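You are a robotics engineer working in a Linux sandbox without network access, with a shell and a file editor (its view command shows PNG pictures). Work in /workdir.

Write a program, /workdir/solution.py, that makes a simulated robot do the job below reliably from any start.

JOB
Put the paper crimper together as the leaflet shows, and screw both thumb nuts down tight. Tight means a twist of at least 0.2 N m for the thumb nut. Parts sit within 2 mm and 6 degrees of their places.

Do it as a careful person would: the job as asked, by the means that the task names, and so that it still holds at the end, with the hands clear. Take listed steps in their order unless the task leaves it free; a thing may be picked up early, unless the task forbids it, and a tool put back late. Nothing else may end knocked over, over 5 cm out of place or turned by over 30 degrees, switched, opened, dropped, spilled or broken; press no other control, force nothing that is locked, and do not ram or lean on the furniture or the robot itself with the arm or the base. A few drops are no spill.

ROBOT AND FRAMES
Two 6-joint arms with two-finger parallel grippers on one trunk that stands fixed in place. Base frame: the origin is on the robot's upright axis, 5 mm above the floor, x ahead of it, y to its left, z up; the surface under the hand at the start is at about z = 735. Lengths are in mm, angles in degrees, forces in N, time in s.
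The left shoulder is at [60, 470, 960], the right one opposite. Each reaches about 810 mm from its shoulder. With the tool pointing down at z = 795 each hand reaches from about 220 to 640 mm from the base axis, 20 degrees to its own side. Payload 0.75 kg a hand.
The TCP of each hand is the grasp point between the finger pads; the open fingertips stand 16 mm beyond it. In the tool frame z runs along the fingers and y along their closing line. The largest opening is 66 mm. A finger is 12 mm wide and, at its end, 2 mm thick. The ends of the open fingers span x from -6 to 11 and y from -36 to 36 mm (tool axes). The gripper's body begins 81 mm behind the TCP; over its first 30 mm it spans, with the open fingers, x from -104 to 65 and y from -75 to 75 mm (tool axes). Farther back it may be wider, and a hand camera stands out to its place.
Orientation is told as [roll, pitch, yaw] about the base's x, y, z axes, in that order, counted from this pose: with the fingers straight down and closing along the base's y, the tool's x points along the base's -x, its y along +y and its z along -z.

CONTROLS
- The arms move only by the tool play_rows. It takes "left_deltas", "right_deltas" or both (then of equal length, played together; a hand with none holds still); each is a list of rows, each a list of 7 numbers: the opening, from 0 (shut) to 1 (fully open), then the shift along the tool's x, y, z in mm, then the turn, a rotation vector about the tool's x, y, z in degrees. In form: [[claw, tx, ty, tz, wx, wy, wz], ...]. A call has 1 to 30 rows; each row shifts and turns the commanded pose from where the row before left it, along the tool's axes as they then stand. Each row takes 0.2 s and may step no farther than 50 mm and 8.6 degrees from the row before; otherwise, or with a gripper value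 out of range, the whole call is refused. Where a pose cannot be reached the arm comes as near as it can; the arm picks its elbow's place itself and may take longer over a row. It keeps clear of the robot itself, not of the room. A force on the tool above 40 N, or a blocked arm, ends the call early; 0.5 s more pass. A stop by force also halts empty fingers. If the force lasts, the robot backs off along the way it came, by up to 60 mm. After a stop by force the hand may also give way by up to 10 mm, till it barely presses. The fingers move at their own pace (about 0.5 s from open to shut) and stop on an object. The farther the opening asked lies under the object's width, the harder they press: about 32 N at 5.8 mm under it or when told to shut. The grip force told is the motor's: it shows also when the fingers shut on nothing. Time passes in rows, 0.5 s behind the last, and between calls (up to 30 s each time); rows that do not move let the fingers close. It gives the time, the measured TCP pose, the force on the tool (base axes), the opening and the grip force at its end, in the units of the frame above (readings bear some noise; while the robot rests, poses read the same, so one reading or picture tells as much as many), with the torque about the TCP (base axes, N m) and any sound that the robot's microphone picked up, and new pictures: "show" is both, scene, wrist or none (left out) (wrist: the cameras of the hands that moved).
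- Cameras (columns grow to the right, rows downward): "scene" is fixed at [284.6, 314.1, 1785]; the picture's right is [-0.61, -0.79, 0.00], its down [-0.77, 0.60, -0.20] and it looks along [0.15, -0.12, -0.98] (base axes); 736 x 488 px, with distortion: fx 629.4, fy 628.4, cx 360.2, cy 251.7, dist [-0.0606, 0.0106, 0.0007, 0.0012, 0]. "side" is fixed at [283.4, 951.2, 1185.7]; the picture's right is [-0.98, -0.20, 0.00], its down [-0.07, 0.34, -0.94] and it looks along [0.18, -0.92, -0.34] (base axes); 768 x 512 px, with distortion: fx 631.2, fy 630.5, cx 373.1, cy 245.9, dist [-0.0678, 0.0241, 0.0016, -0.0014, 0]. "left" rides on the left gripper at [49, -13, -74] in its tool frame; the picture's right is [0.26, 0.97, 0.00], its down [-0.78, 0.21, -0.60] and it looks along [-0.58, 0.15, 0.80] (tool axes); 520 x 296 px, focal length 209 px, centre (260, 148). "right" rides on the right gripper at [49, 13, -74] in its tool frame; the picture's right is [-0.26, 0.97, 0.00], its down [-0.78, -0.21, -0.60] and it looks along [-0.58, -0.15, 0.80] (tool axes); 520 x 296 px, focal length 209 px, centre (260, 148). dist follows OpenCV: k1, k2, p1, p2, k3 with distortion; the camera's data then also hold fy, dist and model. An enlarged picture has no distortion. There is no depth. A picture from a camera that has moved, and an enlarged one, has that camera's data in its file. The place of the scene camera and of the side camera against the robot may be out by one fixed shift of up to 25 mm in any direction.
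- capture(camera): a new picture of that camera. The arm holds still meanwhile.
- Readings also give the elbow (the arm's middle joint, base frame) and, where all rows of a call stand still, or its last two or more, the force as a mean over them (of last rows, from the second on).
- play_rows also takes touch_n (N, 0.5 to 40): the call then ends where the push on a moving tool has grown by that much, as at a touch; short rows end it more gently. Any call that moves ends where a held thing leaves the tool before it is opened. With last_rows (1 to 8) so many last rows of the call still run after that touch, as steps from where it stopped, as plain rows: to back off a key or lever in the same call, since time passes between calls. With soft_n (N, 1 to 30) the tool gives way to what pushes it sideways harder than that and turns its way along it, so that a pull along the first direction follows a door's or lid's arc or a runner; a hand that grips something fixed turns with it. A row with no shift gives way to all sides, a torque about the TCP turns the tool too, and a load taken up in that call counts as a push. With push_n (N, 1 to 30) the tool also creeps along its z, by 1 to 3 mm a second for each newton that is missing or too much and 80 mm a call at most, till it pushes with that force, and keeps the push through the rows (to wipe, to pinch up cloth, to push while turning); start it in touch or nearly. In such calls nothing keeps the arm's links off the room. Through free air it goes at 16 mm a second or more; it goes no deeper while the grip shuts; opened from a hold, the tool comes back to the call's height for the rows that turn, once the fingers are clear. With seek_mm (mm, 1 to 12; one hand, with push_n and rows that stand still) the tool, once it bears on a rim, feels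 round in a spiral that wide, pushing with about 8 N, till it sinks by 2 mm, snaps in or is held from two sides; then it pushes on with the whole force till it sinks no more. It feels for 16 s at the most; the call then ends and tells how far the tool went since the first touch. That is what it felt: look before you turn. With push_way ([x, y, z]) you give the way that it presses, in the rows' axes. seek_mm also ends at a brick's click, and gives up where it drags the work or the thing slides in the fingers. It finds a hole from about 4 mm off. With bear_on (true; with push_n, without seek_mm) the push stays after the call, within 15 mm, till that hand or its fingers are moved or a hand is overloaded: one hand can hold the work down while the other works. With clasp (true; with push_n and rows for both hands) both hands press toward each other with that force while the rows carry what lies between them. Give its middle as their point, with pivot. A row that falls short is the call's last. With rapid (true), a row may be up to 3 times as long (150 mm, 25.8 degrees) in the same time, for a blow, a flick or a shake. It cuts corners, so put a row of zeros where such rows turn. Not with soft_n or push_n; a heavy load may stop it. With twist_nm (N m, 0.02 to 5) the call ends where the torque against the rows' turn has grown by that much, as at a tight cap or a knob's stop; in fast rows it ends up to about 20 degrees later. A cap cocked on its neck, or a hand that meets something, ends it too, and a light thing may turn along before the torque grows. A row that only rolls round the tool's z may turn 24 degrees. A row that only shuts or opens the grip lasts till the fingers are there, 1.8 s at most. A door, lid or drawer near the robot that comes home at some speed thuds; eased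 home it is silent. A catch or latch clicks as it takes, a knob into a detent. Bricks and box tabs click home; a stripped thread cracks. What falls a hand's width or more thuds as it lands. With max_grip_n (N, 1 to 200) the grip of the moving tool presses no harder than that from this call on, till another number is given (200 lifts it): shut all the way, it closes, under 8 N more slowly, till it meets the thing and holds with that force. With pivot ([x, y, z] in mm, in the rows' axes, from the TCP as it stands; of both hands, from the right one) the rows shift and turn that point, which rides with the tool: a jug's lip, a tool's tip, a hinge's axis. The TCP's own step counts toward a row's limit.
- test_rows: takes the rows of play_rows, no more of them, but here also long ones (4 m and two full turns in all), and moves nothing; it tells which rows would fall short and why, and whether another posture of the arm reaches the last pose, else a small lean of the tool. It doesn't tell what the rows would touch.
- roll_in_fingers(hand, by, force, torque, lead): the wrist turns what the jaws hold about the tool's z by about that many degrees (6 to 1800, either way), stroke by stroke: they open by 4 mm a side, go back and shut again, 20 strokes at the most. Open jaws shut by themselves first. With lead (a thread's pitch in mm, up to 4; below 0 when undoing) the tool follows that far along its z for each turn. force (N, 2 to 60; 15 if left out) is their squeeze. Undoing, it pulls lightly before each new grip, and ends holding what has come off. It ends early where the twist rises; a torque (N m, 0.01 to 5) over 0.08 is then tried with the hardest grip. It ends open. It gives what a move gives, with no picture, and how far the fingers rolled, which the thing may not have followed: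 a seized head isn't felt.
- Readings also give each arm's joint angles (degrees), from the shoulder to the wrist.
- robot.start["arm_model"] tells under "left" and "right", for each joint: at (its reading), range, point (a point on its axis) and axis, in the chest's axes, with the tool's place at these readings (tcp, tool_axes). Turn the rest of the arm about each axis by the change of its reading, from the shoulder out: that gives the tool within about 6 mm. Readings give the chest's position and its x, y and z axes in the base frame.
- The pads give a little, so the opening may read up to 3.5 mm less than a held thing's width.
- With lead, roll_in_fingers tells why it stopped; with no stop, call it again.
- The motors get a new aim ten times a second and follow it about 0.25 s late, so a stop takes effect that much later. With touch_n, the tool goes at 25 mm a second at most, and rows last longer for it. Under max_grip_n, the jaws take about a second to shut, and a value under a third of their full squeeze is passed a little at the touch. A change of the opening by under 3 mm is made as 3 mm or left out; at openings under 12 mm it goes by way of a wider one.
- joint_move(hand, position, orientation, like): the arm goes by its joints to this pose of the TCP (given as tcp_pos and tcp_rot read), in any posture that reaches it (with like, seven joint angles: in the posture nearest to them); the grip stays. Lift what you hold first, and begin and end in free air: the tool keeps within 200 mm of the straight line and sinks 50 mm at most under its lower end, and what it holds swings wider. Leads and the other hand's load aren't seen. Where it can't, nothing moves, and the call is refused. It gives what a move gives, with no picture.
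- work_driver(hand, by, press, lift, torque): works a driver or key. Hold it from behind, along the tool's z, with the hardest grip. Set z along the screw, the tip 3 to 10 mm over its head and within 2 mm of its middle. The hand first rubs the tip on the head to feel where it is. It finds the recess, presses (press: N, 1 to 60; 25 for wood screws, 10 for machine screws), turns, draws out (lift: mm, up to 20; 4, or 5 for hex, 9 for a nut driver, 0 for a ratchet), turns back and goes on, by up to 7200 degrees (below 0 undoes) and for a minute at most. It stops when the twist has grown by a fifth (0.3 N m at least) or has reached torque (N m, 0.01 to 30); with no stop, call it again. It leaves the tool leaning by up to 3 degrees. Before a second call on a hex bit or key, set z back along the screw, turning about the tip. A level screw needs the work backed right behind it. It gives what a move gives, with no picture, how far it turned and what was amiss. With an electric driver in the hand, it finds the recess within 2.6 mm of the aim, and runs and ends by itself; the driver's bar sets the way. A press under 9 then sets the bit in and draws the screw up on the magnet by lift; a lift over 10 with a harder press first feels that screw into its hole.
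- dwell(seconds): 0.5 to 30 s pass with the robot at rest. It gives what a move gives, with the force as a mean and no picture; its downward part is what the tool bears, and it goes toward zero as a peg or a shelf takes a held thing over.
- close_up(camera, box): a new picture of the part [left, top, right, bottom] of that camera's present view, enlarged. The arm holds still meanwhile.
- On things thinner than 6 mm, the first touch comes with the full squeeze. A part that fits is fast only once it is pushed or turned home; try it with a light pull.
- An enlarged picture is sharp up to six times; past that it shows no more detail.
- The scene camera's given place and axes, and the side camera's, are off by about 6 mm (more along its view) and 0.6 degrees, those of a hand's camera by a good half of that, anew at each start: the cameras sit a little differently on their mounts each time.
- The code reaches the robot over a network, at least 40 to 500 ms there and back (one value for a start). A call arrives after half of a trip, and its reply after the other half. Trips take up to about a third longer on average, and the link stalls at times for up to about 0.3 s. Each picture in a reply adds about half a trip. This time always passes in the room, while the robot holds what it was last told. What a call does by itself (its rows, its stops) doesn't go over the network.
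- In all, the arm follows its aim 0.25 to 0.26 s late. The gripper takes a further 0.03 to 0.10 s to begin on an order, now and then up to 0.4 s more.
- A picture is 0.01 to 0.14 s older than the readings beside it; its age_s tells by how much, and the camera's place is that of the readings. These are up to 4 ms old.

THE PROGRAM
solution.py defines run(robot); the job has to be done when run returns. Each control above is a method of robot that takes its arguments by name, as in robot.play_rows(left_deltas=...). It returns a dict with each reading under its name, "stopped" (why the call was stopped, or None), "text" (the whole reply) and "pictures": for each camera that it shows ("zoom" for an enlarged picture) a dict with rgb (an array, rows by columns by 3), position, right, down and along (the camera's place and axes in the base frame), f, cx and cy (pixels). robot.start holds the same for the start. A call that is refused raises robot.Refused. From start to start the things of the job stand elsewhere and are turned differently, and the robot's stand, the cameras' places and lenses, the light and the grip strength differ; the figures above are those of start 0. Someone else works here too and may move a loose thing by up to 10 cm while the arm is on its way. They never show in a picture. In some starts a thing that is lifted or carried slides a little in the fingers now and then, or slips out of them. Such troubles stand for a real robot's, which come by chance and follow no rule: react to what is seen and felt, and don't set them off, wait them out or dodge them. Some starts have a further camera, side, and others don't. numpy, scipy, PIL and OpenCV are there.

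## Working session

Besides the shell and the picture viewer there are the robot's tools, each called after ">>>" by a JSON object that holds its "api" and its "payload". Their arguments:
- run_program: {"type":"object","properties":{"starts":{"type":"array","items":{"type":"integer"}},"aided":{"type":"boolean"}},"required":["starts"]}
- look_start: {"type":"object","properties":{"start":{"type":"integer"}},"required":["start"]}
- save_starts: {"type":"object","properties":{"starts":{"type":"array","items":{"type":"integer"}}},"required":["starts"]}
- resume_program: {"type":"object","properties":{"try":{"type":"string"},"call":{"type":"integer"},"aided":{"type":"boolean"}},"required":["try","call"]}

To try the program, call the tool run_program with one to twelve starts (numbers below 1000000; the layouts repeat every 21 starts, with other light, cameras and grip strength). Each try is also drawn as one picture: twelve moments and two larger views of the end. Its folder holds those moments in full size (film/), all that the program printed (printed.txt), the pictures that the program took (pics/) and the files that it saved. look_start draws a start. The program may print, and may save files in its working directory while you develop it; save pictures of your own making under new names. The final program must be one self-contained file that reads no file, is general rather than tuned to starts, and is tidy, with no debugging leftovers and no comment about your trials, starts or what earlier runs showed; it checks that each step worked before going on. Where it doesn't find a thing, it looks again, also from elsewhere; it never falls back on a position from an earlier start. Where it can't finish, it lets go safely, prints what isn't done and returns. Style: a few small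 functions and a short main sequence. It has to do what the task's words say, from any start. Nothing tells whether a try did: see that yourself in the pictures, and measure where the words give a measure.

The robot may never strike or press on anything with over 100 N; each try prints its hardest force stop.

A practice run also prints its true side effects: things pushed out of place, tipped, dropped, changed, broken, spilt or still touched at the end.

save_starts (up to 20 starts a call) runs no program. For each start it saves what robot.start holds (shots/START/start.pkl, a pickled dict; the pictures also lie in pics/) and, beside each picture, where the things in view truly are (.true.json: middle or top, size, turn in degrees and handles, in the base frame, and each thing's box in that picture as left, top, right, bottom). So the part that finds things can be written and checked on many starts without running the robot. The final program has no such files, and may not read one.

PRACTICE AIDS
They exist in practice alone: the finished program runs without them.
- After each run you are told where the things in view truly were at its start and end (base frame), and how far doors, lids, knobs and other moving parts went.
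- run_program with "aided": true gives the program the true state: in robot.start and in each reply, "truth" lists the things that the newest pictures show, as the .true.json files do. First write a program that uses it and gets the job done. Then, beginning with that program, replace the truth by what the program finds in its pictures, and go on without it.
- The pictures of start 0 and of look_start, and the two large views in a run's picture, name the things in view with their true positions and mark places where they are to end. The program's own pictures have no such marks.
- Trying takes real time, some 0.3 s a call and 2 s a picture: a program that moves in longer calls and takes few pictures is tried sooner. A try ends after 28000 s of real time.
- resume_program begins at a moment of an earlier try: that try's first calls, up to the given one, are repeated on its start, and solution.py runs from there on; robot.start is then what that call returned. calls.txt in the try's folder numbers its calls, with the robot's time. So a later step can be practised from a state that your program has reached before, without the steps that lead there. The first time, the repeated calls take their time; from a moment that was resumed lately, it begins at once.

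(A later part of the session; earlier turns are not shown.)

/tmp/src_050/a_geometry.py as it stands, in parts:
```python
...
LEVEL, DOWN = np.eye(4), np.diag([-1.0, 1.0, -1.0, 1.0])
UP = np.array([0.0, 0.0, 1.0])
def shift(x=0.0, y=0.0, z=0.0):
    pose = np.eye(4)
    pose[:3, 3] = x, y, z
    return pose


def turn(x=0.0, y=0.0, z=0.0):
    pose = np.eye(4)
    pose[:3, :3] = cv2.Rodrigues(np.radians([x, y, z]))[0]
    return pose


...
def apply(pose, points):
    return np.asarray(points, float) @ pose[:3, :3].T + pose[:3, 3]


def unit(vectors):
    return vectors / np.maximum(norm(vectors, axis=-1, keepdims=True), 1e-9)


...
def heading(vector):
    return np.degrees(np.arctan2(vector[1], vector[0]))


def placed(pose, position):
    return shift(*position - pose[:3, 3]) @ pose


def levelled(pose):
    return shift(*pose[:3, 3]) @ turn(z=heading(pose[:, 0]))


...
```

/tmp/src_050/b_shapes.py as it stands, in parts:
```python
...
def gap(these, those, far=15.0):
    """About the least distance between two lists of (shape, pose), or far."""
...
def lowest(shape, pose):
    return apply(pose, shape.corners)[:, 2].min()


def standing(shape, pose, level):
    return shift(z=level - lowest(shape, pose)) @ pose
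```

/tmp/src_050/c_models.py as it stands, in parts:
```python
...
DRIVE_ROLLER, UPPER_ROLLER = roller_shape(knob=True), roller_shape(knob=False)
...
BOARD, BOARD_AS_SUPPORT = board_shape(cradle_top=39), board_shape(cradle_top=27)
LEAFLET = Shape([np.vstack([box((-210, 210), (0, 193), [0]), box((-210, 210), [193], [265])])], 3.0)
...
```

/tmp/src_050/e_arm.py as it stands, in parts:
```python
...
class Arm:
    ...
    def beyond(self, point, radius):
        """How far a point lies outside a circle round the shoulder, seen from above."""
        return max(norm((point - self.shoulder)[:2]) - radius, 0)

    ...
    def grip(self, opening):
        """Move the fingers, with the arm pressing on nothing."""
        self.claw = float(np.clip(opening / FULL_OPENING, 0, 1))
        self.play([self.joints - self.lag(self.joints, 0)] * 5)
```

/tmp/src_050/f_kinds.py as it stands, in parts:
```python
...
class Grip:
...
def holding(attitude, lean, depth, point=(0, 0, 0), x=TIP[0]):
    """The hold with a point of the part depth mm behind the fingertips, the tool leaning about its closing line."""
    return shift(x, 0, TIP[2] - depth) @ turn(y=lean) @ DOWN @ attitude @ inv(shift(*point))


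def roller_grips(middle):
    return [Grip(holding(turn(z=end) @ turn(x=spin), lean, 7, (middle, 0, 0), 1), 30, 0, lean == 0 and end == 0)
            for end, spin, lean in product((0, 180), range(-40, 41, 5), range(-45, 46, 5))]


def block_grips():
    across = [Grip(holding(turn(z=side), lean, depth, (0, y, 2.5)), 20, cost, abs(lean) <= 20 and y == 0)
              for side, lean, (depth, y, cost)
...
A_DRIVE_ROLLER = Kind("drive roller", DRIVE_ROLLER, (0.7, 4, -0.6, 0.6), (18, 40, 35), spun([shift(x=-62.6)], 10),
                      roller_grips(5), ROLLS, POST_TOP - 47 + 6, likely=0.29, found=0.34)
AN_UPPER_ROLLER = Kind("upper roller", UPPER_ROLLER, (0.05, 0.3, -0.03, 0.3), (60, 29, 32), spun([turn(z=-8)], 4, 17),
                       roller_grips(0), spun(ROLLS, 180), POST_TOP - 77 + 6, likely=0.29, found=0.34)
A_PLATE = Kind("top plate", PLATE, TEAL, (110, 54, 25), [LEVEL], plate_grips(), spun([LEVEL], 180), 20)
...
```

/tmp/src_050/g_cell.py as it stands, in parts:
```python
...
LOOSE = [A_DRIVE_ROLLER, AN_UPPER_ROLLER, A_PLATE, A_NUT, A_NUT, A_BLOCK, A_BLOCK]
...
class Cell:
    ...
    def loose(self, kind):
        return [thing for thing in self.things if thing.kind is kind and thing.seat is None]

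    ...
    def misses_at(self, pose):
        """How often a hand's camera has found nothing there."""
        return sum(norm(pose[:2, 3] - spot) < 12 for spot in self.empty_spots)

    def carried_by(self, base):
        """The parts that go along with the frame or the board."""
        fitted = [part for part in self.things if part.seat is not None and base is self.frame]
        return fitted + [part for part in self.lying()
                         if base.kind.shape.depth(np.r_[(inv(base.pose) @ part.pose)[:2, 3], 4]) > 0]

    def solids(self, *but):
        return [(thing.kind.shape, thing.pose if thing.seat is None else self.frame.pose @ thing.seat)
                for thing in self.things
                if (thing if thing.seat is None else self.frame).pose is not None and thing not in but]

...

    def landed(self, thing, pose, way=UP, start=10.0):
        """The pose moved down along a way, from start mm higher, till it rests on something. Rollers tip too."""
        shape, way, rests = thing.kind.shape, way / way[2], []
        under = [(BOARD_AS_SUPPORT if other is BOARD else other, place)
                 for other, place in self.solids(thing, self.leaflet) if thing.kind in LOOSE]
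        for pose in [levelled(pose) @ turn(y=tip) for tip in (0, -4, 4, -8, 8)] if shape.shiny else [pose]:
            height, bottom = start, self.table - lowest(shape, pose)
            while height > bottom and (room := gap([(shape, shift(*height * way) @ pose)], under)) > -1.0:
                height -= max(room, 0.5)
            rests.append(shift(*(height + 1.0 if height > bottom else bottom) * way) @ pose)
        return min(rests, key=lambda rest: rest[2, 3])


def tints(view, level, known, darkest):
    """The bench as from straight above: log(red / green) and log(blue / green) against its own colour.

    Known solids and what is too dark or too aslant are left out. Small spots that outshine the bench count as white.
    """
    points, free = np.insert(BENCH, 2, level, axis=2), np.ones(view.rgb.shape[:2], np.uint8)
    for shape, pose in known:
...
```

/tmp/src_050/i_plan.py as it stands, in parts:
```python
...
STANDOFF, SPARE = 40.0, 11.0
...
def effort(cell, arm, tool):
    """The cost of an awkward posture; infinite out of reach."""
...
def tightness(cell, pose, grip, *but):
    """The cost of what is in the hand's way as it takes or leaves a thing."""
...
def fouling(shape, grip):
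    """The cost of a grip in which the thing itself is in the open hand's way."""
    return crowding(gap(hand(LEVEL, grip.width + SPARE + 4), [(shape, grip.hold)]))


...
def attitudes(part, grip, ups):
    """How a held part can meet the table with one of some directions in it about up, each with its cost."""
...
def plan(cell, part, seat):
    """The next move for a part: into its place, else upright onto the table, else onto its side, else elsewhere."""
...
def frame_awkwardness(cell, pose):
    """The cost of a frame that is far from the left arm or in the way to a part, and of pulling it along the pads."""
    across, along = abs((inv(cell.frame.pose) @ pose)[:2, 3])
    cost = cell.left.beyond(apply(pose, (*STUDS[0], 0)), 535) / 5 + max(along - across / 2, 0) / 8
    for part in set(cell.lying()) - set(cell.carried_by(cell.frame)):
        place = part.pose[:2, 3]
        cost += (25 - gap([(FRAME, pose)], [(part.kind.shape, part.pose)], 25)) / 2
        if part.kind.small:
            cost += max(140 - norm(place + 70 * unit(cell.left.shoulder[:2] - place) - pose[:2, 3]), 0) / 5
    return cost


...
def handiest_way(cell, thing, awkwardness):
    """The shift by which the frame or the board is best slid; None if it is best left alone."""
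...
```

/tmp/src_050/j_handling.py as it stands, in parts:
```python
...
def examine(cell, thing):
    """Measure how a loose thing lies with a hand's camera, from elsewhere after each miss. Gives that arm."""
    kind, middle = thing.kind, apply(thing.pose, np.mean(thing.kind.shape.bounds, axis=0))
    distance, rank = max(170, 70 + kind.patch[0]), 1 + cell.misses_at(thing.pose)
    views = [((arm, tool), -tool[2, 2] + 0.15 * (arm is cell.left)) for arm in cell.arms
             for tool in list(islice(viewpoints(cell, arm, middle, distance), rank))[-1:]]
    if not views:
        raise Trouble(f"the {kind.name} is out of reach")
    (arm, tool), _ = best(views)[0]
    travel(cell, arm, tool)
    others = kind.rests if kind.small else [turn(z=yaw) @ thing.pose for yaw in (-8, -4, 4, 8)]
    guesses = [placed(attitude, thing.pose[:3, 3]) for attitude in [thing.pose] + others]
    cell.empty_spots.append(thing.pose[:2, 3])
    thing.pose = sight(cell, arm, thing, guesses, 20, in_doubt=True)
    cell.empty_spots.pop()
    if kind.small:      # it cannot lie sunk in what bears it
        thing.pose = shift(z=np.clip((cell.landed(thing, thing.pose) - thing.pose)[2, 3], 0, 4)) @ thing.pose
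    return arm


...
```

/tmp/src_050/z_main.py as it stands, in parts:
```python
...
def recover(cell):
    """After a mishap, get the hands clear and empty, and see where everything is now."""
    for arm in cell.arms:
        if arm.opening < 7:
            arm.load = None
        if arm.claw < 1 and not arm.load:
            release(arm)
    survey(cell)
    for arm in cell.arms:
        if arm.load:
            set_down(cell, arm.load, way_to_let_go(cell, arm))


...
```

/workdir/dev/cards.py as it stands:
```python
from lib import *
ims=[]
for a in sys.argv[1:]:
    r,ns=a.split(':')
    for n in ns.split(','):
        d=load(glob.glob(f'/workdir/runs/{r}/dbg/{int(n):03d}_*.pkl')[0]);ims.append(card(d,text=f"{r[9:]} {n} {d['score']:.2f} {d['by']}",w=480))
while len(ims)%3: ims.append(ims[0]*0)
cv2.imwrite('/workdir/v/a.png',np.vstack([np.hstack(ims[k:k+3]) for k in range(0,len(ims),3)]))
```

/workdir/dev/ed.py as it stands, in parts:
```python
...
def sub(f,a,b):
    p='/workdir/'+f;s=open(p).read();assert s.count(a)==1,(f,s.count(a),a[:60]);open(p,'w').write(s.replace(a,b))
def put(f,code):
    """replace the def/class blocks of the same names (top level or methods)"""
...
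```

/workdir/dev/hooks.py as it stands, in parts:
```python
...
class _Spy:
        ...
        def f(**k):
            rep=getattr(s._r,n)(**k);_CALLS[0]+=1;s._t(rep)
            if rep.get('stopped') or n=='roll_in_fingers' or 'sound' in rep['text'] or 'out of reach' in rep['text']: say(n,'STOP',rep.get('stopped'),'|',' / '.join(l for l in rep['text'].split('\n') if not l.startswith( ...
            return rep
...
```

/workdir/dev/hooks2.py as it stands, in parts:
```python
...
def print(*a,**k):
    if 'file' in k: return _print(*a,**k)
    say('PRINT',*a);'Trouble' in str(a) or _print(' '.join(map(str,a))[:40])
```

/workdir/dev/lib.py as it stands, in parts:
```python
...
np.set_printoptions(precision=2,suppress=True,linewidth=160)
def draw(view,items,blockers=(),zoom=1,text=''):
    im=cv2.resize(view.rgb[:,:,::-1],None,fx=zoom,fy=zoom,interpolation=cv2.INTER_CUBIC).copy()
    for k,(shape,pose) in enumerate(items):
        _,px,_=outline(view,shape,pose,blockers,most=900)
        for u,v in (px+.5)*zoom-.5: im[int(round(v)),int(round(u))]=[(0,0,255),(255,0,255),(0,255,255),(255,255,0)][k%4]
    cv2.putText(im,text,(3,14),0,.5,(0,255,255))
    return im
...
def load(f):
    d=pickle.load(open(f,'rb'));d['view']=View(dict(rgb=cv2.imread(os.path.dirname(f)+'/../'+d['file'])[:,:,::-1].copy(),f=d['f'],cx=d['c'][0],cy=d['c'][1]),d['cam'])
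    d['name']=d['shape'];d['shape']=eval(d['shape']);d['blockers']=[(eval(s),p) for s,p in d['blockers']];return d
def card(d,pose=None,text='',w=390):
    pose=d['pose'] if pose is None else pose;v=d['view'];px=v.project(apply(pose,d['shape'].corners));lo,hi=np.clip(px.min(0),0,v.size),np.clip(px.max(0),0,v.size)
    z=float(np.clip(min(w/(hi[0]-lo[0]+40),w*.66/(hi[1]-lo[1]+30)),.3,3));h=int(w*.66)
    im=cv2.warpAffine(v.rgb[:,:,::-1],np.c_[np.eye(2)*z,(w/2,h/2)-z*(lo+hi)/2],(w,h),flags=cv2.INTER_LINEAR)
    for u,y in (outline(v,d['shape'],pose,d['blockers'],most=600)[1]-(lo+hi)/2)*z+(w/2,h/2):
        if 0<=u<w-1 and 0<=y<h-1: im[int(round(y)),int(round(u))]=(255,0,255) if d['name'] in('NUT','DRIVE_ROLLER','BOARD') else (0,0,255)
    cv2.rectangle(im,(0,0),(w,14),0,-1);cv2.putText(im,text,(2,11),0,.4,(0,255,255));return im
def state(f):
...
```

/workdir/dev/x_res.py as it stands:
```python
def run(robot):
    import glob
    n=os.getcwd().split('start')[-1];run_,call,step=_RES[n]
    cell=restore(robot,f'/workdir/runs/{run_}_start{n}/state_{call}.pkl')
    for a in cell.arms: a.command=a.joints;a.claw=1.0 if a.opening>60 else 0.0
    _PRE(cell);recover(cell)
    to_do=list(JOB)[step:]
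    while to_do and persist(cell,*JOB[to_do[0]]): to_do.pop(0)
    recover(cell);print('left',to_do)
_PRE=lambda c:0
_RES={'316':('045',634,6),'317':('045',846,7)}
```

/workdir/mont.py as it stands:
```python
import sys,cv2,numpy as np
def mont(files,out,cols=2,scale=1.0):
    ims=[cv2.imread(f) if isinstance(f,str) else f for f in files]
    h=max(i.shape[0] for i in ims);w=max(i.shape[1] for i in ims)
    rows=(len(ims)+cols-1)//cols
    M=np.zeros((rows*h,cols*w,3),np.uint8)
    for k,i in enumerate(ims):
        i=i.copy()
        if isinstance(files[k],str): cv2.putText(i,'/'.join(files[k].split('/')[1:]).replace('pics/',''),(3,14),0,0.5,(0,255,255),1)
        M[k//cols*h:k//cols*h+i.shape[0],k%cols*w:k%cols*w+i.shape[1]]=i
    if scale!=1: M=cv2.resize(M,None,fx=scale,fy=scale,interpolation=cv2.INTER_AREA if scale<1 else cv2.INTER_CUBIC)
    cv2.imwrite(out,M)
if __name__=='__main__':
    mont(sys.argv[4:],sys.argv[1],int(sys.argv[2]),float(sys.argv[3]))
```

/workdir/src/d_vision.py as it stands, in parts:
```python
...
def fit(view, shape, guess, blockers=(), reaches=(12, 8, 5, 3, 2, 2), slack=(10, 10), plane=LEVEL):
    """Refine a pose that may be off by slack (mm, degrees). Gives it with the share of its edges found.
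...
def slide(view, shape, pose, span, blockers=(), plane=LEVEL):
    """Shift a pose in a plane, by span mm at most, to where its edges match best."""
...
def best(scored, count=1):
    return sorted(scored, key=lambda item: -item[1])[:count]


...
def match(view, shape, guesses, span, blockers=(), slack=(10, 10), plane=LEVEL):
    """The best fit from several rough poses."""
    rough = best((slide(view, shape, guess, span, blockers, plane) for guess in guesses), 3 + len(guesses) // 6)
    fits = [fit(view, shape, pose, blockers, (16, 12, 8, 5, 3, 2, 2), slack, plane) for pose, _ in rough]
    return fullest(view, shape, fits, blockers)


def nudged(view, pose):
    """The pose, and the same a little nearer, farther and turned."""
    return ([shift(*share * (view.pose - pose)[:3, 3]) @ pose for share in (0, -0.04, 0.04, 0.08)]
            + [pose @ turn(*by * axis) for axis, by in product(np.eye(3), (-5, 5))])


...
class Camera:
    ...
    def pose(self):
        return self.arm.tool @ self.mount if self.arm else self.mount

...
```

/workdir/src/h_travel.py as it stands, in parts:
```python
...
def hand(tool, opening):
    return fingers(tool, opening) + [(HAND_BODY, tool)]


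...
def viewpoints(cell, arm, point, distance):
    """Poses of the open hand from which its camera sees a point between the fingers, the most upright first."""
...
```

View /workdir/v/a.png

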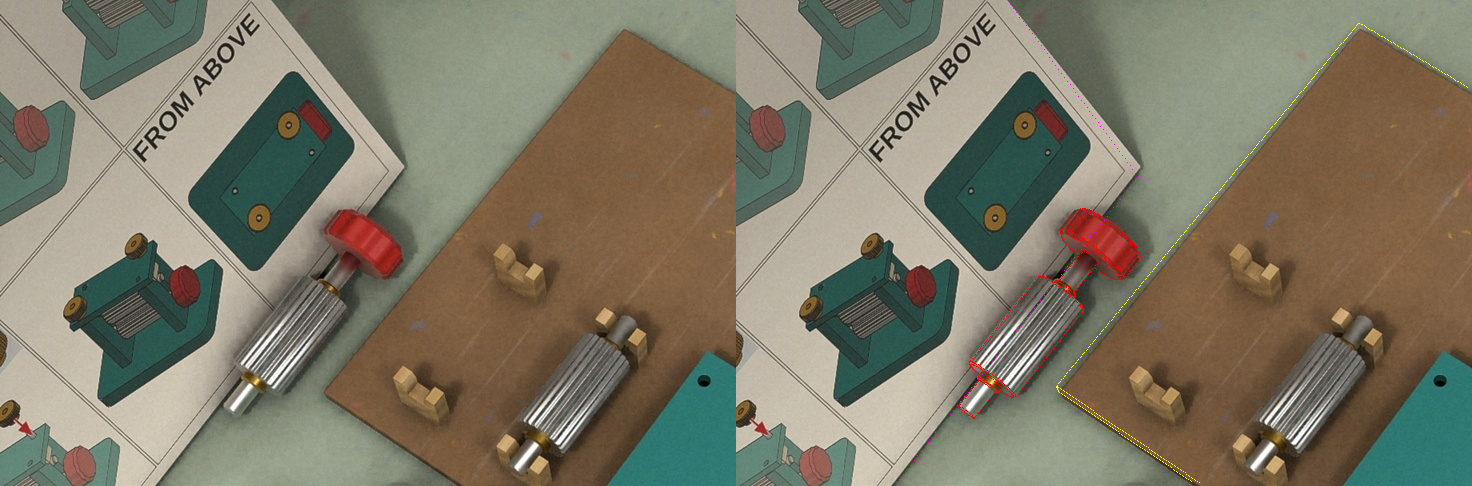

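```bash
cd /workdir/dev; cat > e.py <<'E'
from ed import *
put('src/f_kinds.py','''
def roller_grips(middle):
    """By the barrel or, where that is hemmed in, by an end of the shaft."""
    return [Grip(holding(turn(z=end) @ turn(x=spin), lean, depth, (x, 0, 0), 1), width, cost, lean == end == cost == 0)
            for x, depth, width, cost in ((middle, 7, 30, 0), (-44, 3, 10, 25), (44, 3, 10, 25))
            for end, spin, lean in product((0, 180), range(-40, 41, 5), range(-45, 46, 5))]
''')
sub('src/j_handling.py','''    distance, rank = max(170, 70 + kind.patch[0]), 1 + cell.misses_at(thing.pose)
    views = [((arm, tool), -tool[2, 2] + 0.15 * (arm is cell.left)) for arm in cell.arms
             for tool in list(islice(viewpoints(cell, arm, middle, distance), rank))[-1:]]
    if not views:
''','''    rank = 1 + cell.misses_at(thing.pose)
    for distance in max(170, 70 + kind.patch[0]) + np.array([0, 50, 100]):
        if views := [((arm, tool), -tool[2, 2] + 0.15 * (arm is cell.left)) for arm in cell.arms
                     for tool in list(islice(viewpoints(cell, arm, middle, distance), rank))[-1:]]:
            break
    else:
''')
sub('src/z_main.py','if arm.opening < 7:','if arm.opening < 5:')
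E
python e.py; cat > mc2.py <<'E'
import os;os.environ['OPENBLAS_NUM_THREADS']='1'
from lib import *
from multiprocessing import Pool
cv2.setNumThreads(1)
D=sorted(glob.glob('/workdir/runs/03[24]_start*')+glob.glob('/workdir/runs/044_start*'))
def job(seed):
    r=np.random.default_rng(seed);d=D[seed%len(D)];k=r.integers(3);kind=[A_DRIVE_ROLLER,AN_UPPER_ROLLER,A_PLATE][k]
    S=sorted(int(f.split('_')[-1][:-4]) for f in glob.glob(d+'/state_*'));c=state(f'{d[14:]}/state_{S[[2,2,5][k]]}')
    if k==0: c.things[3].seat=None;c.things[3].pose=c.board.pose@shift(-70,59,32)
    part=c.loose(kind)[0];home=part.pose
    if home is None: return 'x',[0],0
    for _ in range(99):
        p=standing(kind.shape,levelled(home)@shift(r.normal(0,25),r.normal(0,55))@turn(z=r.normal(0,20)),c.table)
        while gap([(kind.shape,p)],[(LEAFLET,c.leaflet.pose)])<0: p=shift(x=-1)@p
        p=c.landed(part,p,UP,130)
        if lowest(kind.shape,p)<c.table+(9.5 if k<2 else 40) and p[0,3]>225: break
    part.pose=p;seat=shift(z=[47,77,102][k]);t=time.time();out=[]
    info=f"{seed} {d[-3:]} {kind.name[:5]} {apply(inv(c.board.pose),p[:3,3]).round()} yaw {heading(p[:,0]):.0f} reach {min(a.beyond(p[:3,3],0) for a in c.arms):.0f} near {[(x.kind.name[-6:],round(g)) for x in c.things if x is not part and x.seat is None and x.pose is not None and (g:=gap([(kind.shape,shift(z=9*(x is c.board))@p)],[(x.kind.shape,x.pose)],40))<(8 if x is c.board else 15)]}"
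    try:
        for _ in range(7):
            m=plan(c,part,seat);out.append((round(m.cost),m.grip.width))
            if m.final: break
            part.pose=c.landed(part,m.target)
        else: out.append('LOOP')
    except Trouble: out.append('FAIL')
    return info,out,round(time.time()-t)
if __name__=='__main__':
    R=Pool(2).map(job,eval(sys.argv[1]),1)
    for r in R:
        if isinstance(r[1][-1],str): print(*r)
    print(len(R),'moves',np.bincount([len(r[1]) for r in R]),'shaft',sum(', 10)' in str(r[1]) for r in R),'time max',max(r[2] for r in R))
E
cat > q.py <<'E'
from lib import *
c=state('050_start325/state_239');part=c.loose(A_DRIVE_ROLLER)[0]
part.pose=c.landed(part,shift(680.7,147.4,749)@turn(z=-88.1));t=time.time();m=plan(c,part,shift(z=47));print(m.cost,m.grip.width,(part.pose@inv(m.grip.hold))[:3,2:].T,time.time()-t)
E
python q.py; timeout 550 python mc2.py 'range(110)'
```

```text
8 119 top p [ -99. -148.    4.] yaw -87 reach 519 near [(' board', 6)] ['FAIL'] 0
11 122 drive [-36. 126.  19.] yaw -103 reach 747 near [(' board', 8)] ['FAIL'] 0
23 143 drive [-55. 105.  24.] yaw -78 reach 729 near [] ['FAIL'] 1
30 303 drive [-78. 184.  17.] yaw -102 reach 743 near [('eaflet', -3)] ['FAIL'] 0
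34 307 drive [-101.  201.   17.] yaw -85 reach 802 near [('eaflet', -1)] ['FAIL'] 0
38 112 drive [-59. 143.  19.] yaw -110 reach 740 near [(' board', 8)] ['FAIL'] 0
47 122 drive [-70.  92.  24.] yaw -87 reach 700 near [(' board', 7)] ['FAIL'] 1
59 143 top p [-25.  33.  31.] yaw -95 reach 686 near [(' board', -3)] ['FAIL'] 0
65 302 drive [-65. 127.  19.] yaw -117 reach 732 near [(' board', 3)] ['FAIL'] 0
69 306 drive [-66. 172.  17.] yaw -103 reach 761 near [('eaflet', -3)] ['FAIL'] 0
77 116 drive [-87. 165.  17.] yaw -118 reach 750 near [('eaflet', -4), (' board', 8)] ['FAIL'] 0
79 118 drive [-70. 103.  24.] yaw -89 reach 713 near [] ['FAIL'] 1
85 124 top p [ -92. -123.   12.] yaw -106 reach 488 near [(' board', 4)] ['FAIL'] 0
103 304 upper [-71. -20.  26.] yaw -79 reach 601 near [(' board', -3), (' plate', 6)] ['FAIL'] 2
105 306 drive [-39. 168.  17.] yaw -84 reach 776 near [('eaflet', 4)] ['FAIL'] 0
106 307 upper [-96. 154.  15.] yaw -98 reach 762 near [] ['FAIL'] 0
108 109 drive [-69. 170.  17.] yaw -106 reach 761 near [('eaflet', 11)] ['FAIL'] 0
110 moves [ 0 61 49] shaft 24 time max 4Traceback (most recent call last):
  File "/workdir/dev/q.py", line 3, in <module>
    part.pose=c.landed(part,shift(680.7,147.4,749)@turn(z=-88.1));t=time.time();m=plan(c,part,shift(z=47));print(m.cost,m.grip.width,(part.pose@inv(m.grip.hold))[:3,2:].T,time.time()-t)
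                                                                                  ~~~~^^^^^^^^^^^^^^^^^^^^
  File "/workdir/src/i_plan.py", line 153, in plan
    raise Trouble(f"no hand can take the {kind.name}")
lib.Trouble: no hand can take the drive roller
```

```bash
cd /workdir/dev; cat > q.py <<'E'
from lib import *
c=state('050_start325/state_239');part=c.loose(A_DRIVE_ROLLER)[0]
part.pose=c.landed(part,shift(680.7,147.4,749)@turn(z=-88.1));R=[]
G=A_DRIVE_ROLLER.grips+[Grip(holding(turn(z=side)@turn(x=spin),0,d,(62.5,0,z)),17,20,False) for side in (-90,90) for spin in range(-50,51,5) for d,z in ((0,5),(0,10))]
for g in G:
    t=part.pose@inv(g.hold);e=effort(c,c.left,t)
    if e<99 and g.width<30: R.append((g.width,round(e),round(fouling(DRIVE_ROLLER,g),1),round(tightness(c,part.pose,g,part),1),[round(gap(hand(t,g.width+11),[(x.kind.shape,x.pose)])) for x in c.things[:3]],t[:3,2].round(1).tolist(),len(attitudes(part,g,[tw[2,:3] for tw in part.kind.twins]))))
print(len(R));[print(*r) for r in sorted(R,key=lambda r:min(r[2],99)+min(r[3],99))[:12]]
print([round(gap(hand(LEVEL,g.width+SPARE+4),[(DRIVE_ROLLER,g.hold)]),1) for g in G if g.width==10 and abs(g.hold[1,2])<.01])
E
python q.py
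```

```text
101
10 5 0.0 inf [7, -12, 13] [0.6, -0.0, -0.8] 1
10 5 0.0 inf [7, -24, 13] [0.6, -0.1, -0.8] 1
10 7 0.0 inf [6, -26, 15] [0.6, -0.2, -0.7] 1
10 10 0.0 inf [5, -20, 15] [0.6, -0.5, -0.7] 1
10 10 0.0 inf [5, -17, 15] [0.6, -0.5, -0.6] 1
10 5 0.0 inf [6, -11, 15] [0.6, -0.0, -0.8] 1
10 5 0.0 inf [6, -18, 15] [0.6, -0.1, -0.8] 1
10 5 0.0 inf [5, -17, 15] [0.6, -0.2, -0.8] 1
10 6 0.0 inf [5, -19, 15] [0.6, -0.3, -0.8] 1
10 7 0.0 inf [5, -19, 15] [0.6, -0.4, -0.7] 1
10 7 0.0 inf [4, -19, 15] [0.5, -0.5, -0.7] 1
10 8 0.0 inf [4, -14, 15] [0.5, -0.5, -0.7] 1
[np.float64(-7.0), np.float64(-0.9), np.float64(1.0), np.float64(1.6), np.float64(2.4), np.float64(2.6), np.float64(3.9), np.float64(4.2), np.float64(5.5), np.float64(6.2), np.float64(7.3), np.float64(7.2), np.float64(7.1), np.float64(7.0), np.float64(7.0), np.float64(6.9), np.float64(6.8), np.float64(6.7), np.float64(6.6), np.float64(6.0), np.float64(6.4), np.float64(5.8), np.float64(6.3), np.float64(6.7), np.float64(7.0), np.float64(6.7), np.float64(7.1), np.float64(6.1), np.float64(5.2), np.float64(4.1), np.float64(3.6), np.float64(2.5), np.float64(2.5), np.float64(1.4), np.float64(1.0), np.float64(0.5), np.float64(-4.4), np.float64(-8.3), np.float64(-5.9), np.float64(-5.5), np.float64(-5.0), np.float64(-4.3), np.float64(-3.7), np.float64(-3.0), np.float64(-2.3), np.float64(-1.2), np.float64(0.1), np.float64(1.0), np.float64(2.4), np.float64(3.5), np.float64(3.0), np.float64(1.8), np.float64(1.7), np.float64(0.7), np.float64(0.5), np.float64(-0.0), np.float64(-0.4), np.float64(0.0), np.float64(0.5), np.float64(0.6), np.float64(1.6), np.float64(1.9), np.float64(2.3), np.float64(2.4), np.float64(2.4), np.float64(1.2), np.float64(0.2), np.float64(-0.8), np.float64(-1.9), np.float64(-2.5), np.float64(-3.3), np.float64(-3.9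), np.float64(-4.5), np.float64(-5.2), np.float64(-5.6), np.float64(-6.1)]
```

```bash
cd /workdir/dev; cat > e.py <<'E'
from ed import *
sub('src/i_plan.py','''        if part.kind.small:
            cost += max(140 - norm(place + 70 * unit(cell.left.shoulder[:2] - place) - pose[:2, 3]), 0) / 5
''','''        if part.kind.small or part not in cell.carried_by(cell.board):
            hand_place = place + 70 * unit(cell.left.shoulder[:2] - place)
            cost += max((140 if part.kind.small else 185) - norm(hand_place - pose[:2, 3]), 0) / 5
''')
E
python e.py; cat > q.py <<'E'
from lib import *
c=state('050_start325/state_239');part=c.loose(A_DRIVE_ROLLER)[0]
part.pose=c.landed(part,shift(680.7,147.4,749)@turn(z=-88.1));t=time.time()
w=handiest_way(c,c.frame,frame_awkwardness);print(w[:2,3],time.time()-t);c.frame.pose=w@c.frame.pose
m=plan(c,part,shift(z=47));print(m.cost,m.grip.width,(part.pose@inv(m.grip.hold))[:3,2:].T,time.time()-t)
E
python q.py; cd ..; sed -i "s/^_RES=.*/_RES={'325':('050',239,1)}/" dev/x_res.py; python build.py dev/x_res.py
```

```text
[ 0. 90.] 0.6461837291717529
29.975696774351025 10 [[  0.58  -0.12  -0.81]
 [671.74 191.9  756.48]] 2.0273709297180176
```

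>>> {"api": "resume_program", "payload": {"try": "050_start325", "call": 257}}

```text
start 325: the program ran to its end; ended at 1358 s after 582 calls; force stops 0; side effects: none; picture: runs/051_start325/film.png
truly, at the start (base frame, mm): crimper frame middle [547.0, 261.0, 793.0], turned -100.0 degrees; drive roller middle [605.0, 78.0, 766.0], turned 89.0 degrees; upper roller middle [539.0, 86.0, 766.0], turned -84.0 degrees; bearing block middle [592.0, -104.0, 750.0], turned -111.0 degrees; bearing block middle [295.0, 90.0, 742.0], turned 66.0 degrees; top plate middle [471.0, 79.0, 758.0], turned -88.0 degrees; thumb nut middle [499.0, -194.0, 742.0], turned -180.0 degrees; thumb nut middle [452.0, -175.0, 742.0], turned -20.0 degrees; crimper parts board middle [546.0, 16.0, 754.0], turned -88.0 degrees; bee stand middle [707.0, 342.0, 1370.0], turned -89.0 degrees
truly, at the end (base frame, mm): 
left ['fit the drive roller', 'fit the u
```

```bash
cd /workdir; grep -v "^\[[0-9]*\]    [lpubt]" runs/051_start325/log.txt | cut -c1-150 | awk '!/search (left|right)/' | uniq -f1 | head -40
```

```text
[239] RECOVER  t 499.2
[270] search scene 21.8s
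[270]    frame: [549.2 264.  731.3] yaw -99.5 tilt 0.0
[270]    drive roller: [606.7 179.  757.2] yaw -94.9 tilt 8.0
[270] STEP fit_part drive roller t 507.7
[270] DRAG frame [  0. 135.] t 507.7
[273]   examine frame d28 0.78 moved [ 0.5 -1.2  0.6 -0.  -0.1  0.1] 
[276]   take_hold frame d29 0.80 moved [-0.   0.   0.5 -0.1 -0.  -0.2] 
[280]   take_hold frame d30 0.79 moved [-0.1 -0.1 -1.   0.  -0.  -0. ] 
[317] search scene 22.0s
[317]    frame: [551.5 377.4 731.3] yaw -98.9 tilt 0.0
[317]    drive roller: [603.5 179.6 757.4] yaw -90.8 tilt 8.0
[320]   examine roller d59 0.44 moved [-0.3 -2.   0.   0.4 -0.   2.5] 
[320] PICK drive roller: [601.5 179.9 757.4] yaw -88.2 tilt 8.0 | left lean 21 w 30 cost 2 final True t 625.4
[324]   take_hold roller d60 0.41 moved [-0.9  0.1  0.1  0.  -0.   0. ] 
[327]   take_hold roller d61 0.39 moved [ 0.4  0.8 -0.1 -0.3 -0.  -2.3] 
[332] INSERT open 28.3 slip [-0.  -0.2  0.5 -0.   0.   0. ] t 651.1
[333]   check_hold roller d63 0.62 moved [ 1.4  1.8 -4.9  0.  -5.8 -2.1] 
[334] play_rows STOP stopped in row 6 (left hand): the held thing left the tool; the commanded pose is now the measured one | left joints allow a turn
[334] PRINT Trouble: the left arm stopped: stopped in row 6 (left hand): the held thing left the tool; the commanded pose is now the measured one
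[334] RECOVER  t 654.3
[368] search scene 22.2s
[368]    frame: [551.5 377.4 731.3] yaw -99.0 tilt 0.0
[368]    drive roller: MISSING
[371]   examine frame d94 0.77 moved [ 0.7 -1.2  0.1 -0.  -0.   0.3] 
[372]   sight FAILED drive roller dbg 95 0.24
[375]    drive roller: MISSING
[396]    drive roller: [591.  186.7 771.6] yaw -73.9 tilt 8.0
[399]   sight FAILED drive roller dbg 99 0.27
[399] PRINT Trouble: the drive roller is not where it was expected
[399] RECOVER  t 749.6
[433] search scene 22.8s
[433]    frame: [551.5 377.4 731.3] yaw -98.9 tilt 0.0
[433]    drive roller: MISSING
[436]   examine frame d132 0.76 moved [ 0.8 -1.3  0.2  0.  -0.   0.3] 
[437]   sight FAILED drive roller dbg 133 0.26
[440]    drive roller: MISSING
[461]    drive roller: [589.5 189.9 771. ] yaw -74.3 tilt 8.0
[464]   sight FAILED drive roller dbg 137 0.31
[464] PRINT Trouble: the drive roller is not where it was expected
```

```bash
cd /workdir/dev; ls ../runs/051_start325/dbg | grep DRIVE | grep pkl | head -24 | cut -c1-3 | tr '\n' ' '; python cards.py 051_start325:59,60,61,63,68,96,97,99,137
```

```text
006 007 008 036 037 038 058 059 060 061 062 063 069 070 071 095 096 097 098 099 105 106 107 133 
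```

View /workdir/v/a.png

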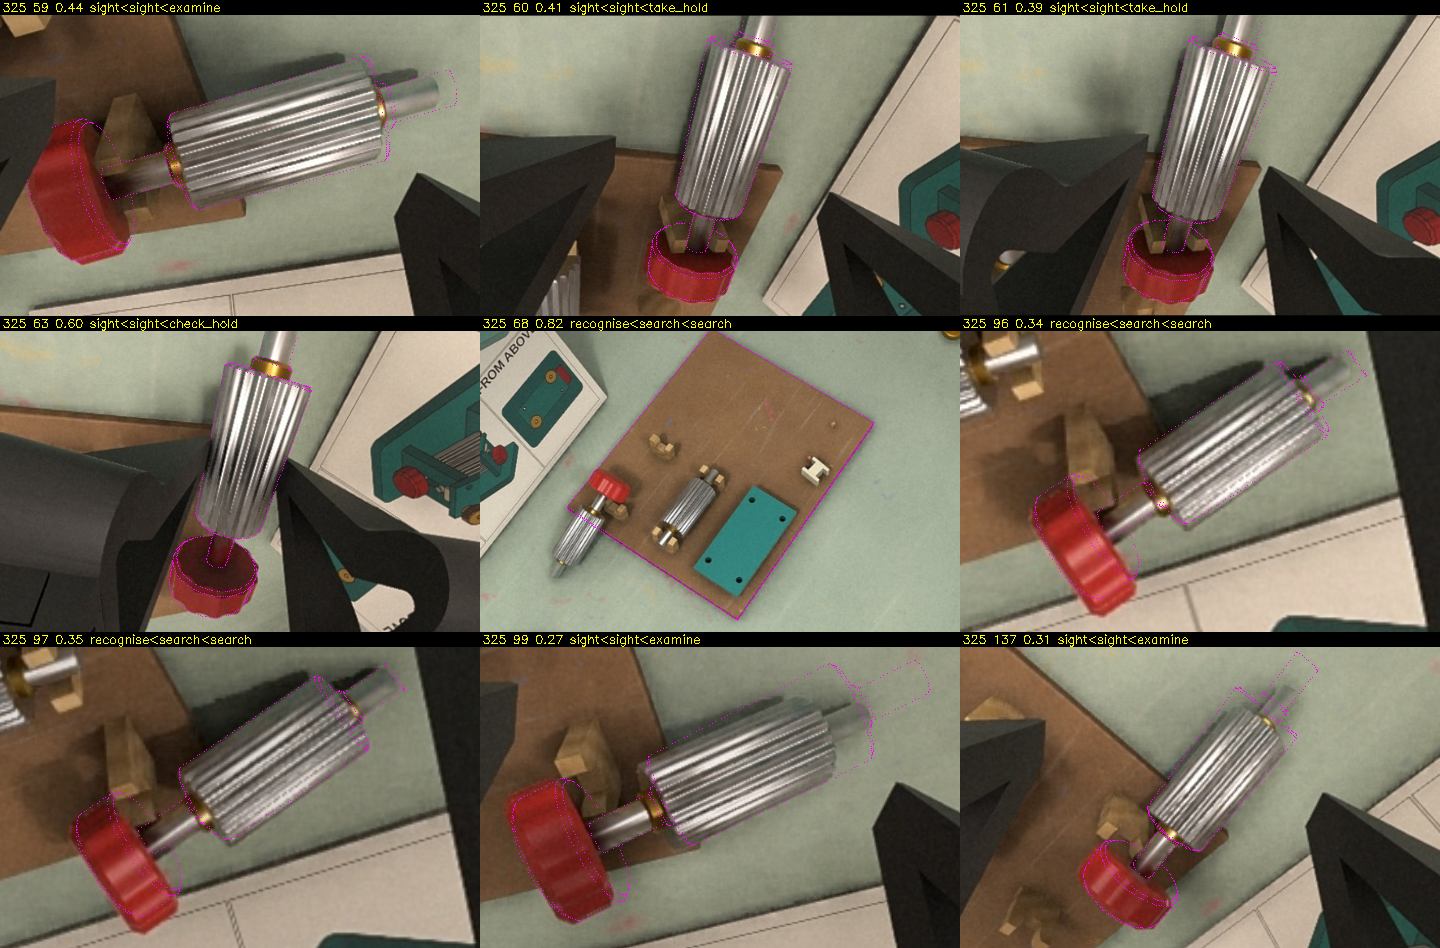

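```bash
cd /workdir/dev; cat > rol.py <<'E'
import os;os.environ['OPENBLAS_NUM_THREADS']='1'
from lib import *
from multiprocessing import Pool
cv2.setNumThreads(1)
def around(v,p,ds,ts):
    way=unit((v.pose-p)[:3,3]);return [shift(*d*way)@p@turn(y=t) for d in ds for t in ts]
def job(f):
    d=pickle.load(open(f,'rb'))
    if not(d['by'].endswith('examine') and len(d['guesses'])==1): return
    d=load(f);v,S,B=d['view'],d['shape'],d['blockers'];t=time.time();p=d['pose'];o=[]
    for ds,ts,sp in (((-18,-9,0,9),(-9,0,9),8),((-4,0,4),(-4,0,4),3)):
        p,s=best(fit(v,S,slide(v,S,g,sp,B)[0],B) for g in around(v,p,ds,ts))[0];o.append((s,p))
    return f,d['score'],d['pose'],o,time.time()-t
if __name__=='__main__':
    R=[r for r in Pool(2).map(job,sorted(glob.glob('/workdir/runs/0[45]*/dbg/*ROLLER.pkl')),16) if r];pickle.dump(R,open('/tmp/rol.pkl','wb'));print(len(R),np.mean([r[-1] for r in R]))
    tip=lambda p:np.degrees(np.arcsin(p[2,0]))
    A=np.array([(r[3][-1][0]-r[1],(r[3][-1][1]-r[2])[2,3],tip(r[3][-1][1])-tip(r[2])) for r in R]);print(np.percentile(A,[5,25,50,75,95],axis=0).T)
    for r,a in zip(R,A):
        if a[0]>.06 or abs(a[1])>5: print(r[0][14:-11].replace('_start','_').replace('/dbg/',':'),'%.2f'%r[1],a)
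E
time python rol.py
```

```text
149 0.9801949062603432
[[-0.04 -0.02 -0.01  0.01  0.09]
 [-6.61 -0.    0.    0.    3.1 ]
 [-0.   -0.   -0.    0.    4.  ]]
043_1032:087_UPPER 0.54 [ 0.09  3.6  -0.  ]
043_1045:173_UPPER 0.06 [ 0.02 10.71 -9.  ]
043_1045:233_UPPER 0.44 [-0.03 -7.95  5.  ]
043_156:155_DRIVE 0.45 [ 0.1 -0.  -0. ]
044_302:137_DRIVE 0.38 [  0.01 -12.77   5.  ]
044_306:125_UPPER 0.53 [ 0.06  3.75 -0.  ]
050_317:182_UPPER 0.31 [ 0.29 -3.   -9.  ]
050_318:160_UPPER 0.47 [0.13 3.5  0.  ]
051_325:058_DRIVE 0.35 [ 0.23 -3.82  5.  ]
051_325:098_DRIVE 0.22 [  0.09 -12.72   9.  ]
051_325:136_DRIVE 0.19 [  0.15 -19.12  -9.  ]
051_325:173_DRIVE 0.26 [  0.09 -19.93  13.  ]
051_325:210_DRIVE 0.25 [  0.13 -18.62  -5.  ]
051_325:248_DRIVE 0.24 [  0.21 -16.17  13.  ]
051_325:286_DRIVE 0.23 [  0.03 -16.68   9.  ]
051_325:324_DRIVE 0.22 [ 0.08  3.21 -9.  ]
real	1m15.471s
user	2m23.913s
sys	0m0.934s
```

```bash
cd /workdir/dev; cat > q.py <<'E'
from rol import *
ims=[];tip=lambda p:np.degrees(np.arcsin(p[2,0]))
for n in (69,70,71):
    d=load(f'/workdir/runs/051_start325/dbg/{n:03d}_DRIVE_ROLLER.pkl');ims.append(cv2.resize(draw(d['view'],[(DRIVE_ROLLER,d['pose']),(DRIVE_ROLLER,d['guesses'][28])],text='%.2f span %.0f'%(d['score'],d['span'])),(480,316)))
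for n in (58,98,136,173,210,248,286,324,60):
    d=load(f'/workdir/runs/051_start325/dbg/{n:03d}_DRIVE_ROLLER.pkl');v,S,B=d['view'],d['shape'],d['blockers'];t=time.time();p=d['pose']
    G=[standing(S,levelled(p)@turn(z=y)@turn(y=a),732+h) for y in (-5,0,5) for a in range(-18,19,6) for h in (0,6,12)]
    p,s=match(v,S,G,20,B);o=['%.2f'%d['score'],'%.2f'%s]
    for k in range(3):
        q,r=best(fit(v,S,slide(v,S,g,3,B)[0],B) for g in around(v,p,(-3,0,3),(-3,0,3)))[0]
        if r>s: p,s=q,r
        o.append('%.2f'%s)
    print(n,*o,p[:3,3],'yaw %.0f tip %.0f'%(heading(p[:,0]),tip(p)),'%.1fs'%(time.time()-t));ims.append(card(d,p,f'{n} {s:.2f}',480))
cv2.imwrite('/workdir/v/a.png',np.vstack([np.hstack(ims[k:k+3]) for k in range(0,9,3)]))
E
python q.py
```

```text
58 0.35 0.55 0.55 0.55 0.55 [605.21 178.12 752.38] yaw -93 tip 15 3.9s
98 0.22 0.34 0.40 0.43 0.44 [609.99 181.91 755.7 ] yaw -87 tip 21 3.7s
136 0.19 0.36 0.36 0.37 0.37 [614.13 154.2  762.49] yaw -71 tip -12 3.4s
173 0.26 0.37 0.44 0.48 0.50 [610.13 181.11 754.85] yaw -89 tip 24 2.6s
210 0.25 0.35 0.38 0.38 0.38 [609.38 181.3  756.29] yaw -75 tip 3 2.8s
248 0.24 0.37 0.40 0.43 0.48 [610.06 181.47 755.54] yaw -87 tip 21 3.6s
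286 0.23 0.31 0.33 0.33 0.33 [603.18 169.46 787.82] yaw -73 tip -18 3.6s
324 0.22 0.33 0.35 0.37 0.37 [613.9  143.95 768.74] yaw -73 tip -18 3.3s
60 0.41 0.50 0.56 0.56 0.56 [603.3  179.47 754.81] yaw -91 tip 12 3.6s
```

View /workdir/v/a.png

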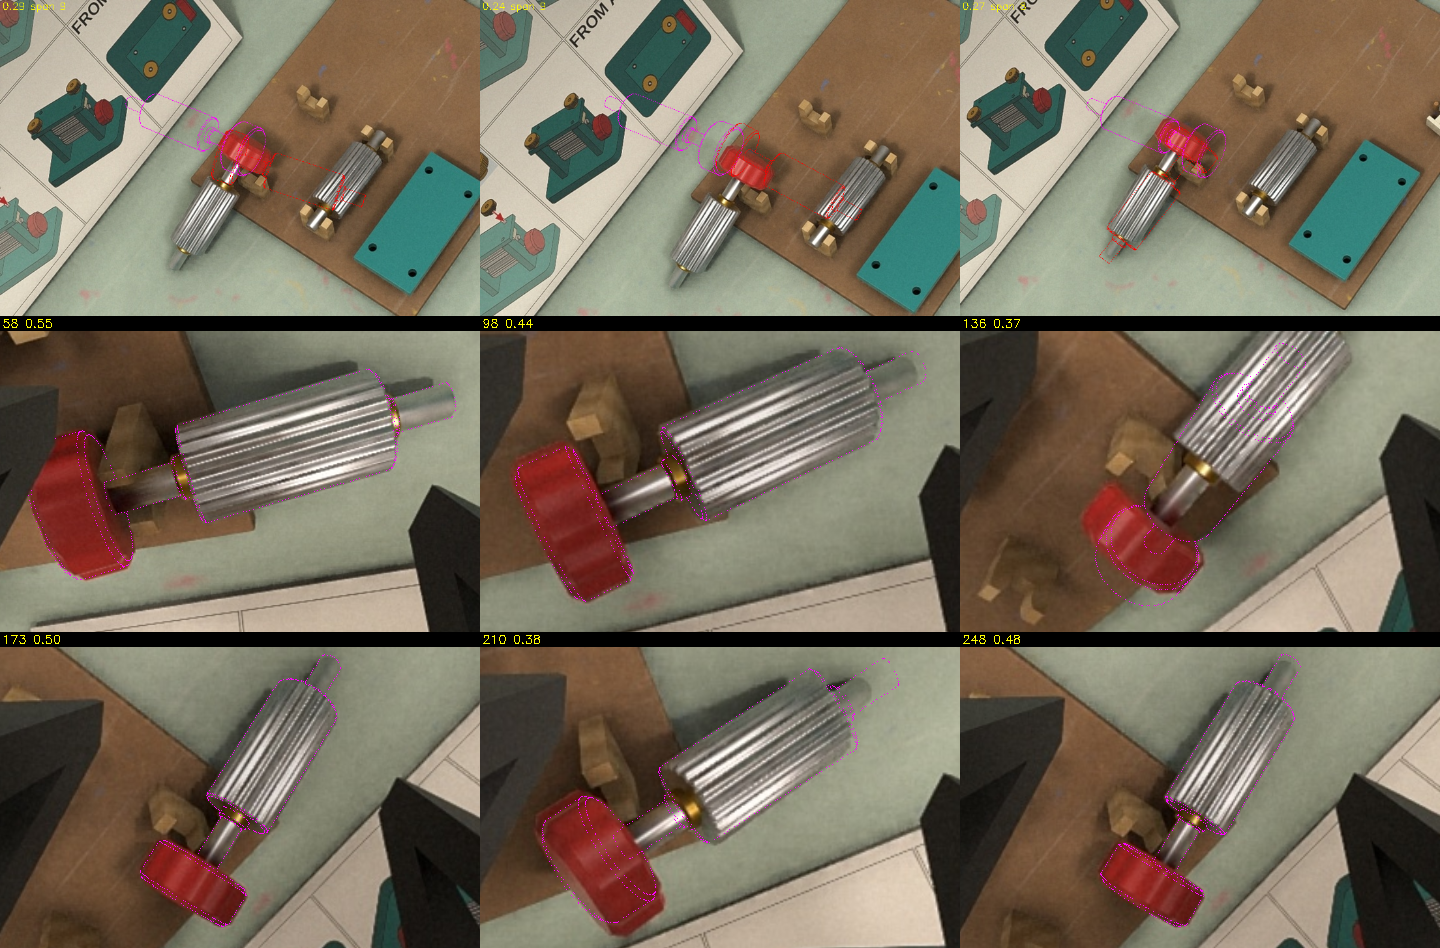

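```bash
cd /workdir/dev; cat > e.py <<'E'
from ed import *
put('src/g_cell.py','''
    def landed(self, thing, pose, way=UP, start=10.0):
        """The pose moved down along a way, from start mm higher, till it rests on something. Rollers tip too."""
        shape, way = thing.kind.shape, way / way[2]
        under = [(BOARD_AS_SUPPORT if other is BOARD else other, place)
                 for other, place in self.solids(thing, self.leaflet) if thing.kind in LOOSE]

        def dropped(pose):
            height, bottom = start, self.table - lowest(shape, pose)
            while height > bottom and (room := gap([(shape, shift(*height * way) @ pose)], under)) > -1.0:
                height -= max(room, 0.5)
            return shift(*(height + 1.0 if height > bottom else bottom) * way) @ pose

        rest = dropped(levelled(pose) if shape.shiny else pose)
        for tip in (-4, 4) if shape.shiny else ():
            while (tipped := dropped(rest @ turn(y=tip)))[2, 3] < rest[2, 3] - 0.3:
                rest = tipped
        return rest
''')
E
python e.py; cat > q.py <<'E'
from rol import *
import lib,copy
tip=lambda p:np.degrees(np.arcsin(p[2,0]));D=lambda p:'%s yaw %.0f tip %.0f'%(p[:3,3].round(),heading(p[:,0]),tip(p))
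c=state('051_start325/state_270');part=c.loose(A_DRIVE_ROLLER)[0];c.frame.pose=shift(y=113)@c.frame.pose;P={}
for n in (38,69,70,71):
    d=load(f'/workdir/runs/051_start325/dbg/{n:03d}_DRIVE_ROLLER.pkl');t=time.time();v=d['view'];k=apply(d['guesses'][28],(62.6,0,0));way=v.pose[:3,3]-k;k=k+way/way[2]*(c.table+35-k[2])
    G=[c.landed(part,shift(*k)@turn(z=heading(d['guesses'][0][:,0]))@r,way,30) for r in A_DRIVE_ROLLER.rests];p,s=match(v,DRIVE_ROLLER,G,d['span'],(),d['slack'][0]);P[n]=c.landed(part,p,way,40);print(n,'%.2f'%s,D(P[n]),'%.1fs'%(time.time()-t))
def freefit(v,S,g,B):
    for pl in (LEVEL,g@turn(x=90),LEVEL): g,s=fit(v,S,g,B,(8,5,3,2),plane=pl)
    return g,s
for n in (58,98,136,173,210,248,286,324):
    d=load(f'/workdir/runs/051_start325/dbg/{n:03d}_DRIVE_ROLLER.pkl');v,S,B=d['view'],d['shape'],d['blockers'];g=P[38 if n==58 else 69]
    p0,s0=match(v,S,[placed(turn(z=y)@g,g[:3,3]) for y in (0,-8,-4,4,8)],20,B);o=[]
    for F in (lambda g:fit(v,S,g,B,(6,4,3,2,2)),lambda g:freefit(v,S,g,B)):
      p,s=p0,s0;o.append('| %.2f'%s)
      for k in range(6):
        q,r=best(F(slide(v,S,g,2,B)[0]) for g in nudged(v,p))[0]
        if r<s+.03: break
        p,s=q,r;o.append('%.2f'%s)
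      o.append(D(p))
    print(n,*o)
E
python q.py
```

```text
38 0.42 [607. 178. 754.] yaw -96 tip 12 1.9s
69 0.28 [610. 183. 754.] yaw -81 tip 16 1.5s
70 0.21 [566. 124. 789.] yaw 10 tip -8 1.4s
71 0.33 [607. 183. 754.] yaw -86 tip 16 1.7s
58 | 0.55 [604. 179. 754.] yaw -91 tip 12 | 0.55 [604. 179. 754.] yaw -91 tip 12
98 | 0.39 0.44 [610. 181. 754.] yaw -86 tip 21 | 0.39 0.44 0.51 [610. 181. 755.] yaw -89 tip 25
136 | 0.36 0.43 0.49 [610. 180. 754.] yaw -89 tip 26 | 0.36 0.50 [610. 181. 755.] yaw -89 tip 22
173 | 0.37 0.46 [610. 181. 754.] yaw -85 tip 21 | 0.37 0.47 0.53 [610. 181. 755.] yaw -89 tip 25
210 | 0.36 0.41 0.46 [611. 181. 754.] yaw -89 tip 26 | 0.36 0.42 0.46 [611. 181. 754.] yaw -89 tip 26
248 | 0.36 0.45 [610. 181. 754.] yaw -85 tip 21 | 0.36 0.46 0.52 [610. 181. 755.] yaw -90 tip 25
286 | 0.35 0.41 0.47 [608. 183. 761.] yaw -88 tip 21 | 0.35 0.44 0.50 [609. 182. 758.] yaw -88 tip 21
324 | 0.38 0.44 0.52 [611. 180. 754.] yaw -90 tip 26 | 0.38 0.58 [610. 181. 757.] yaw -89 tip 23
```

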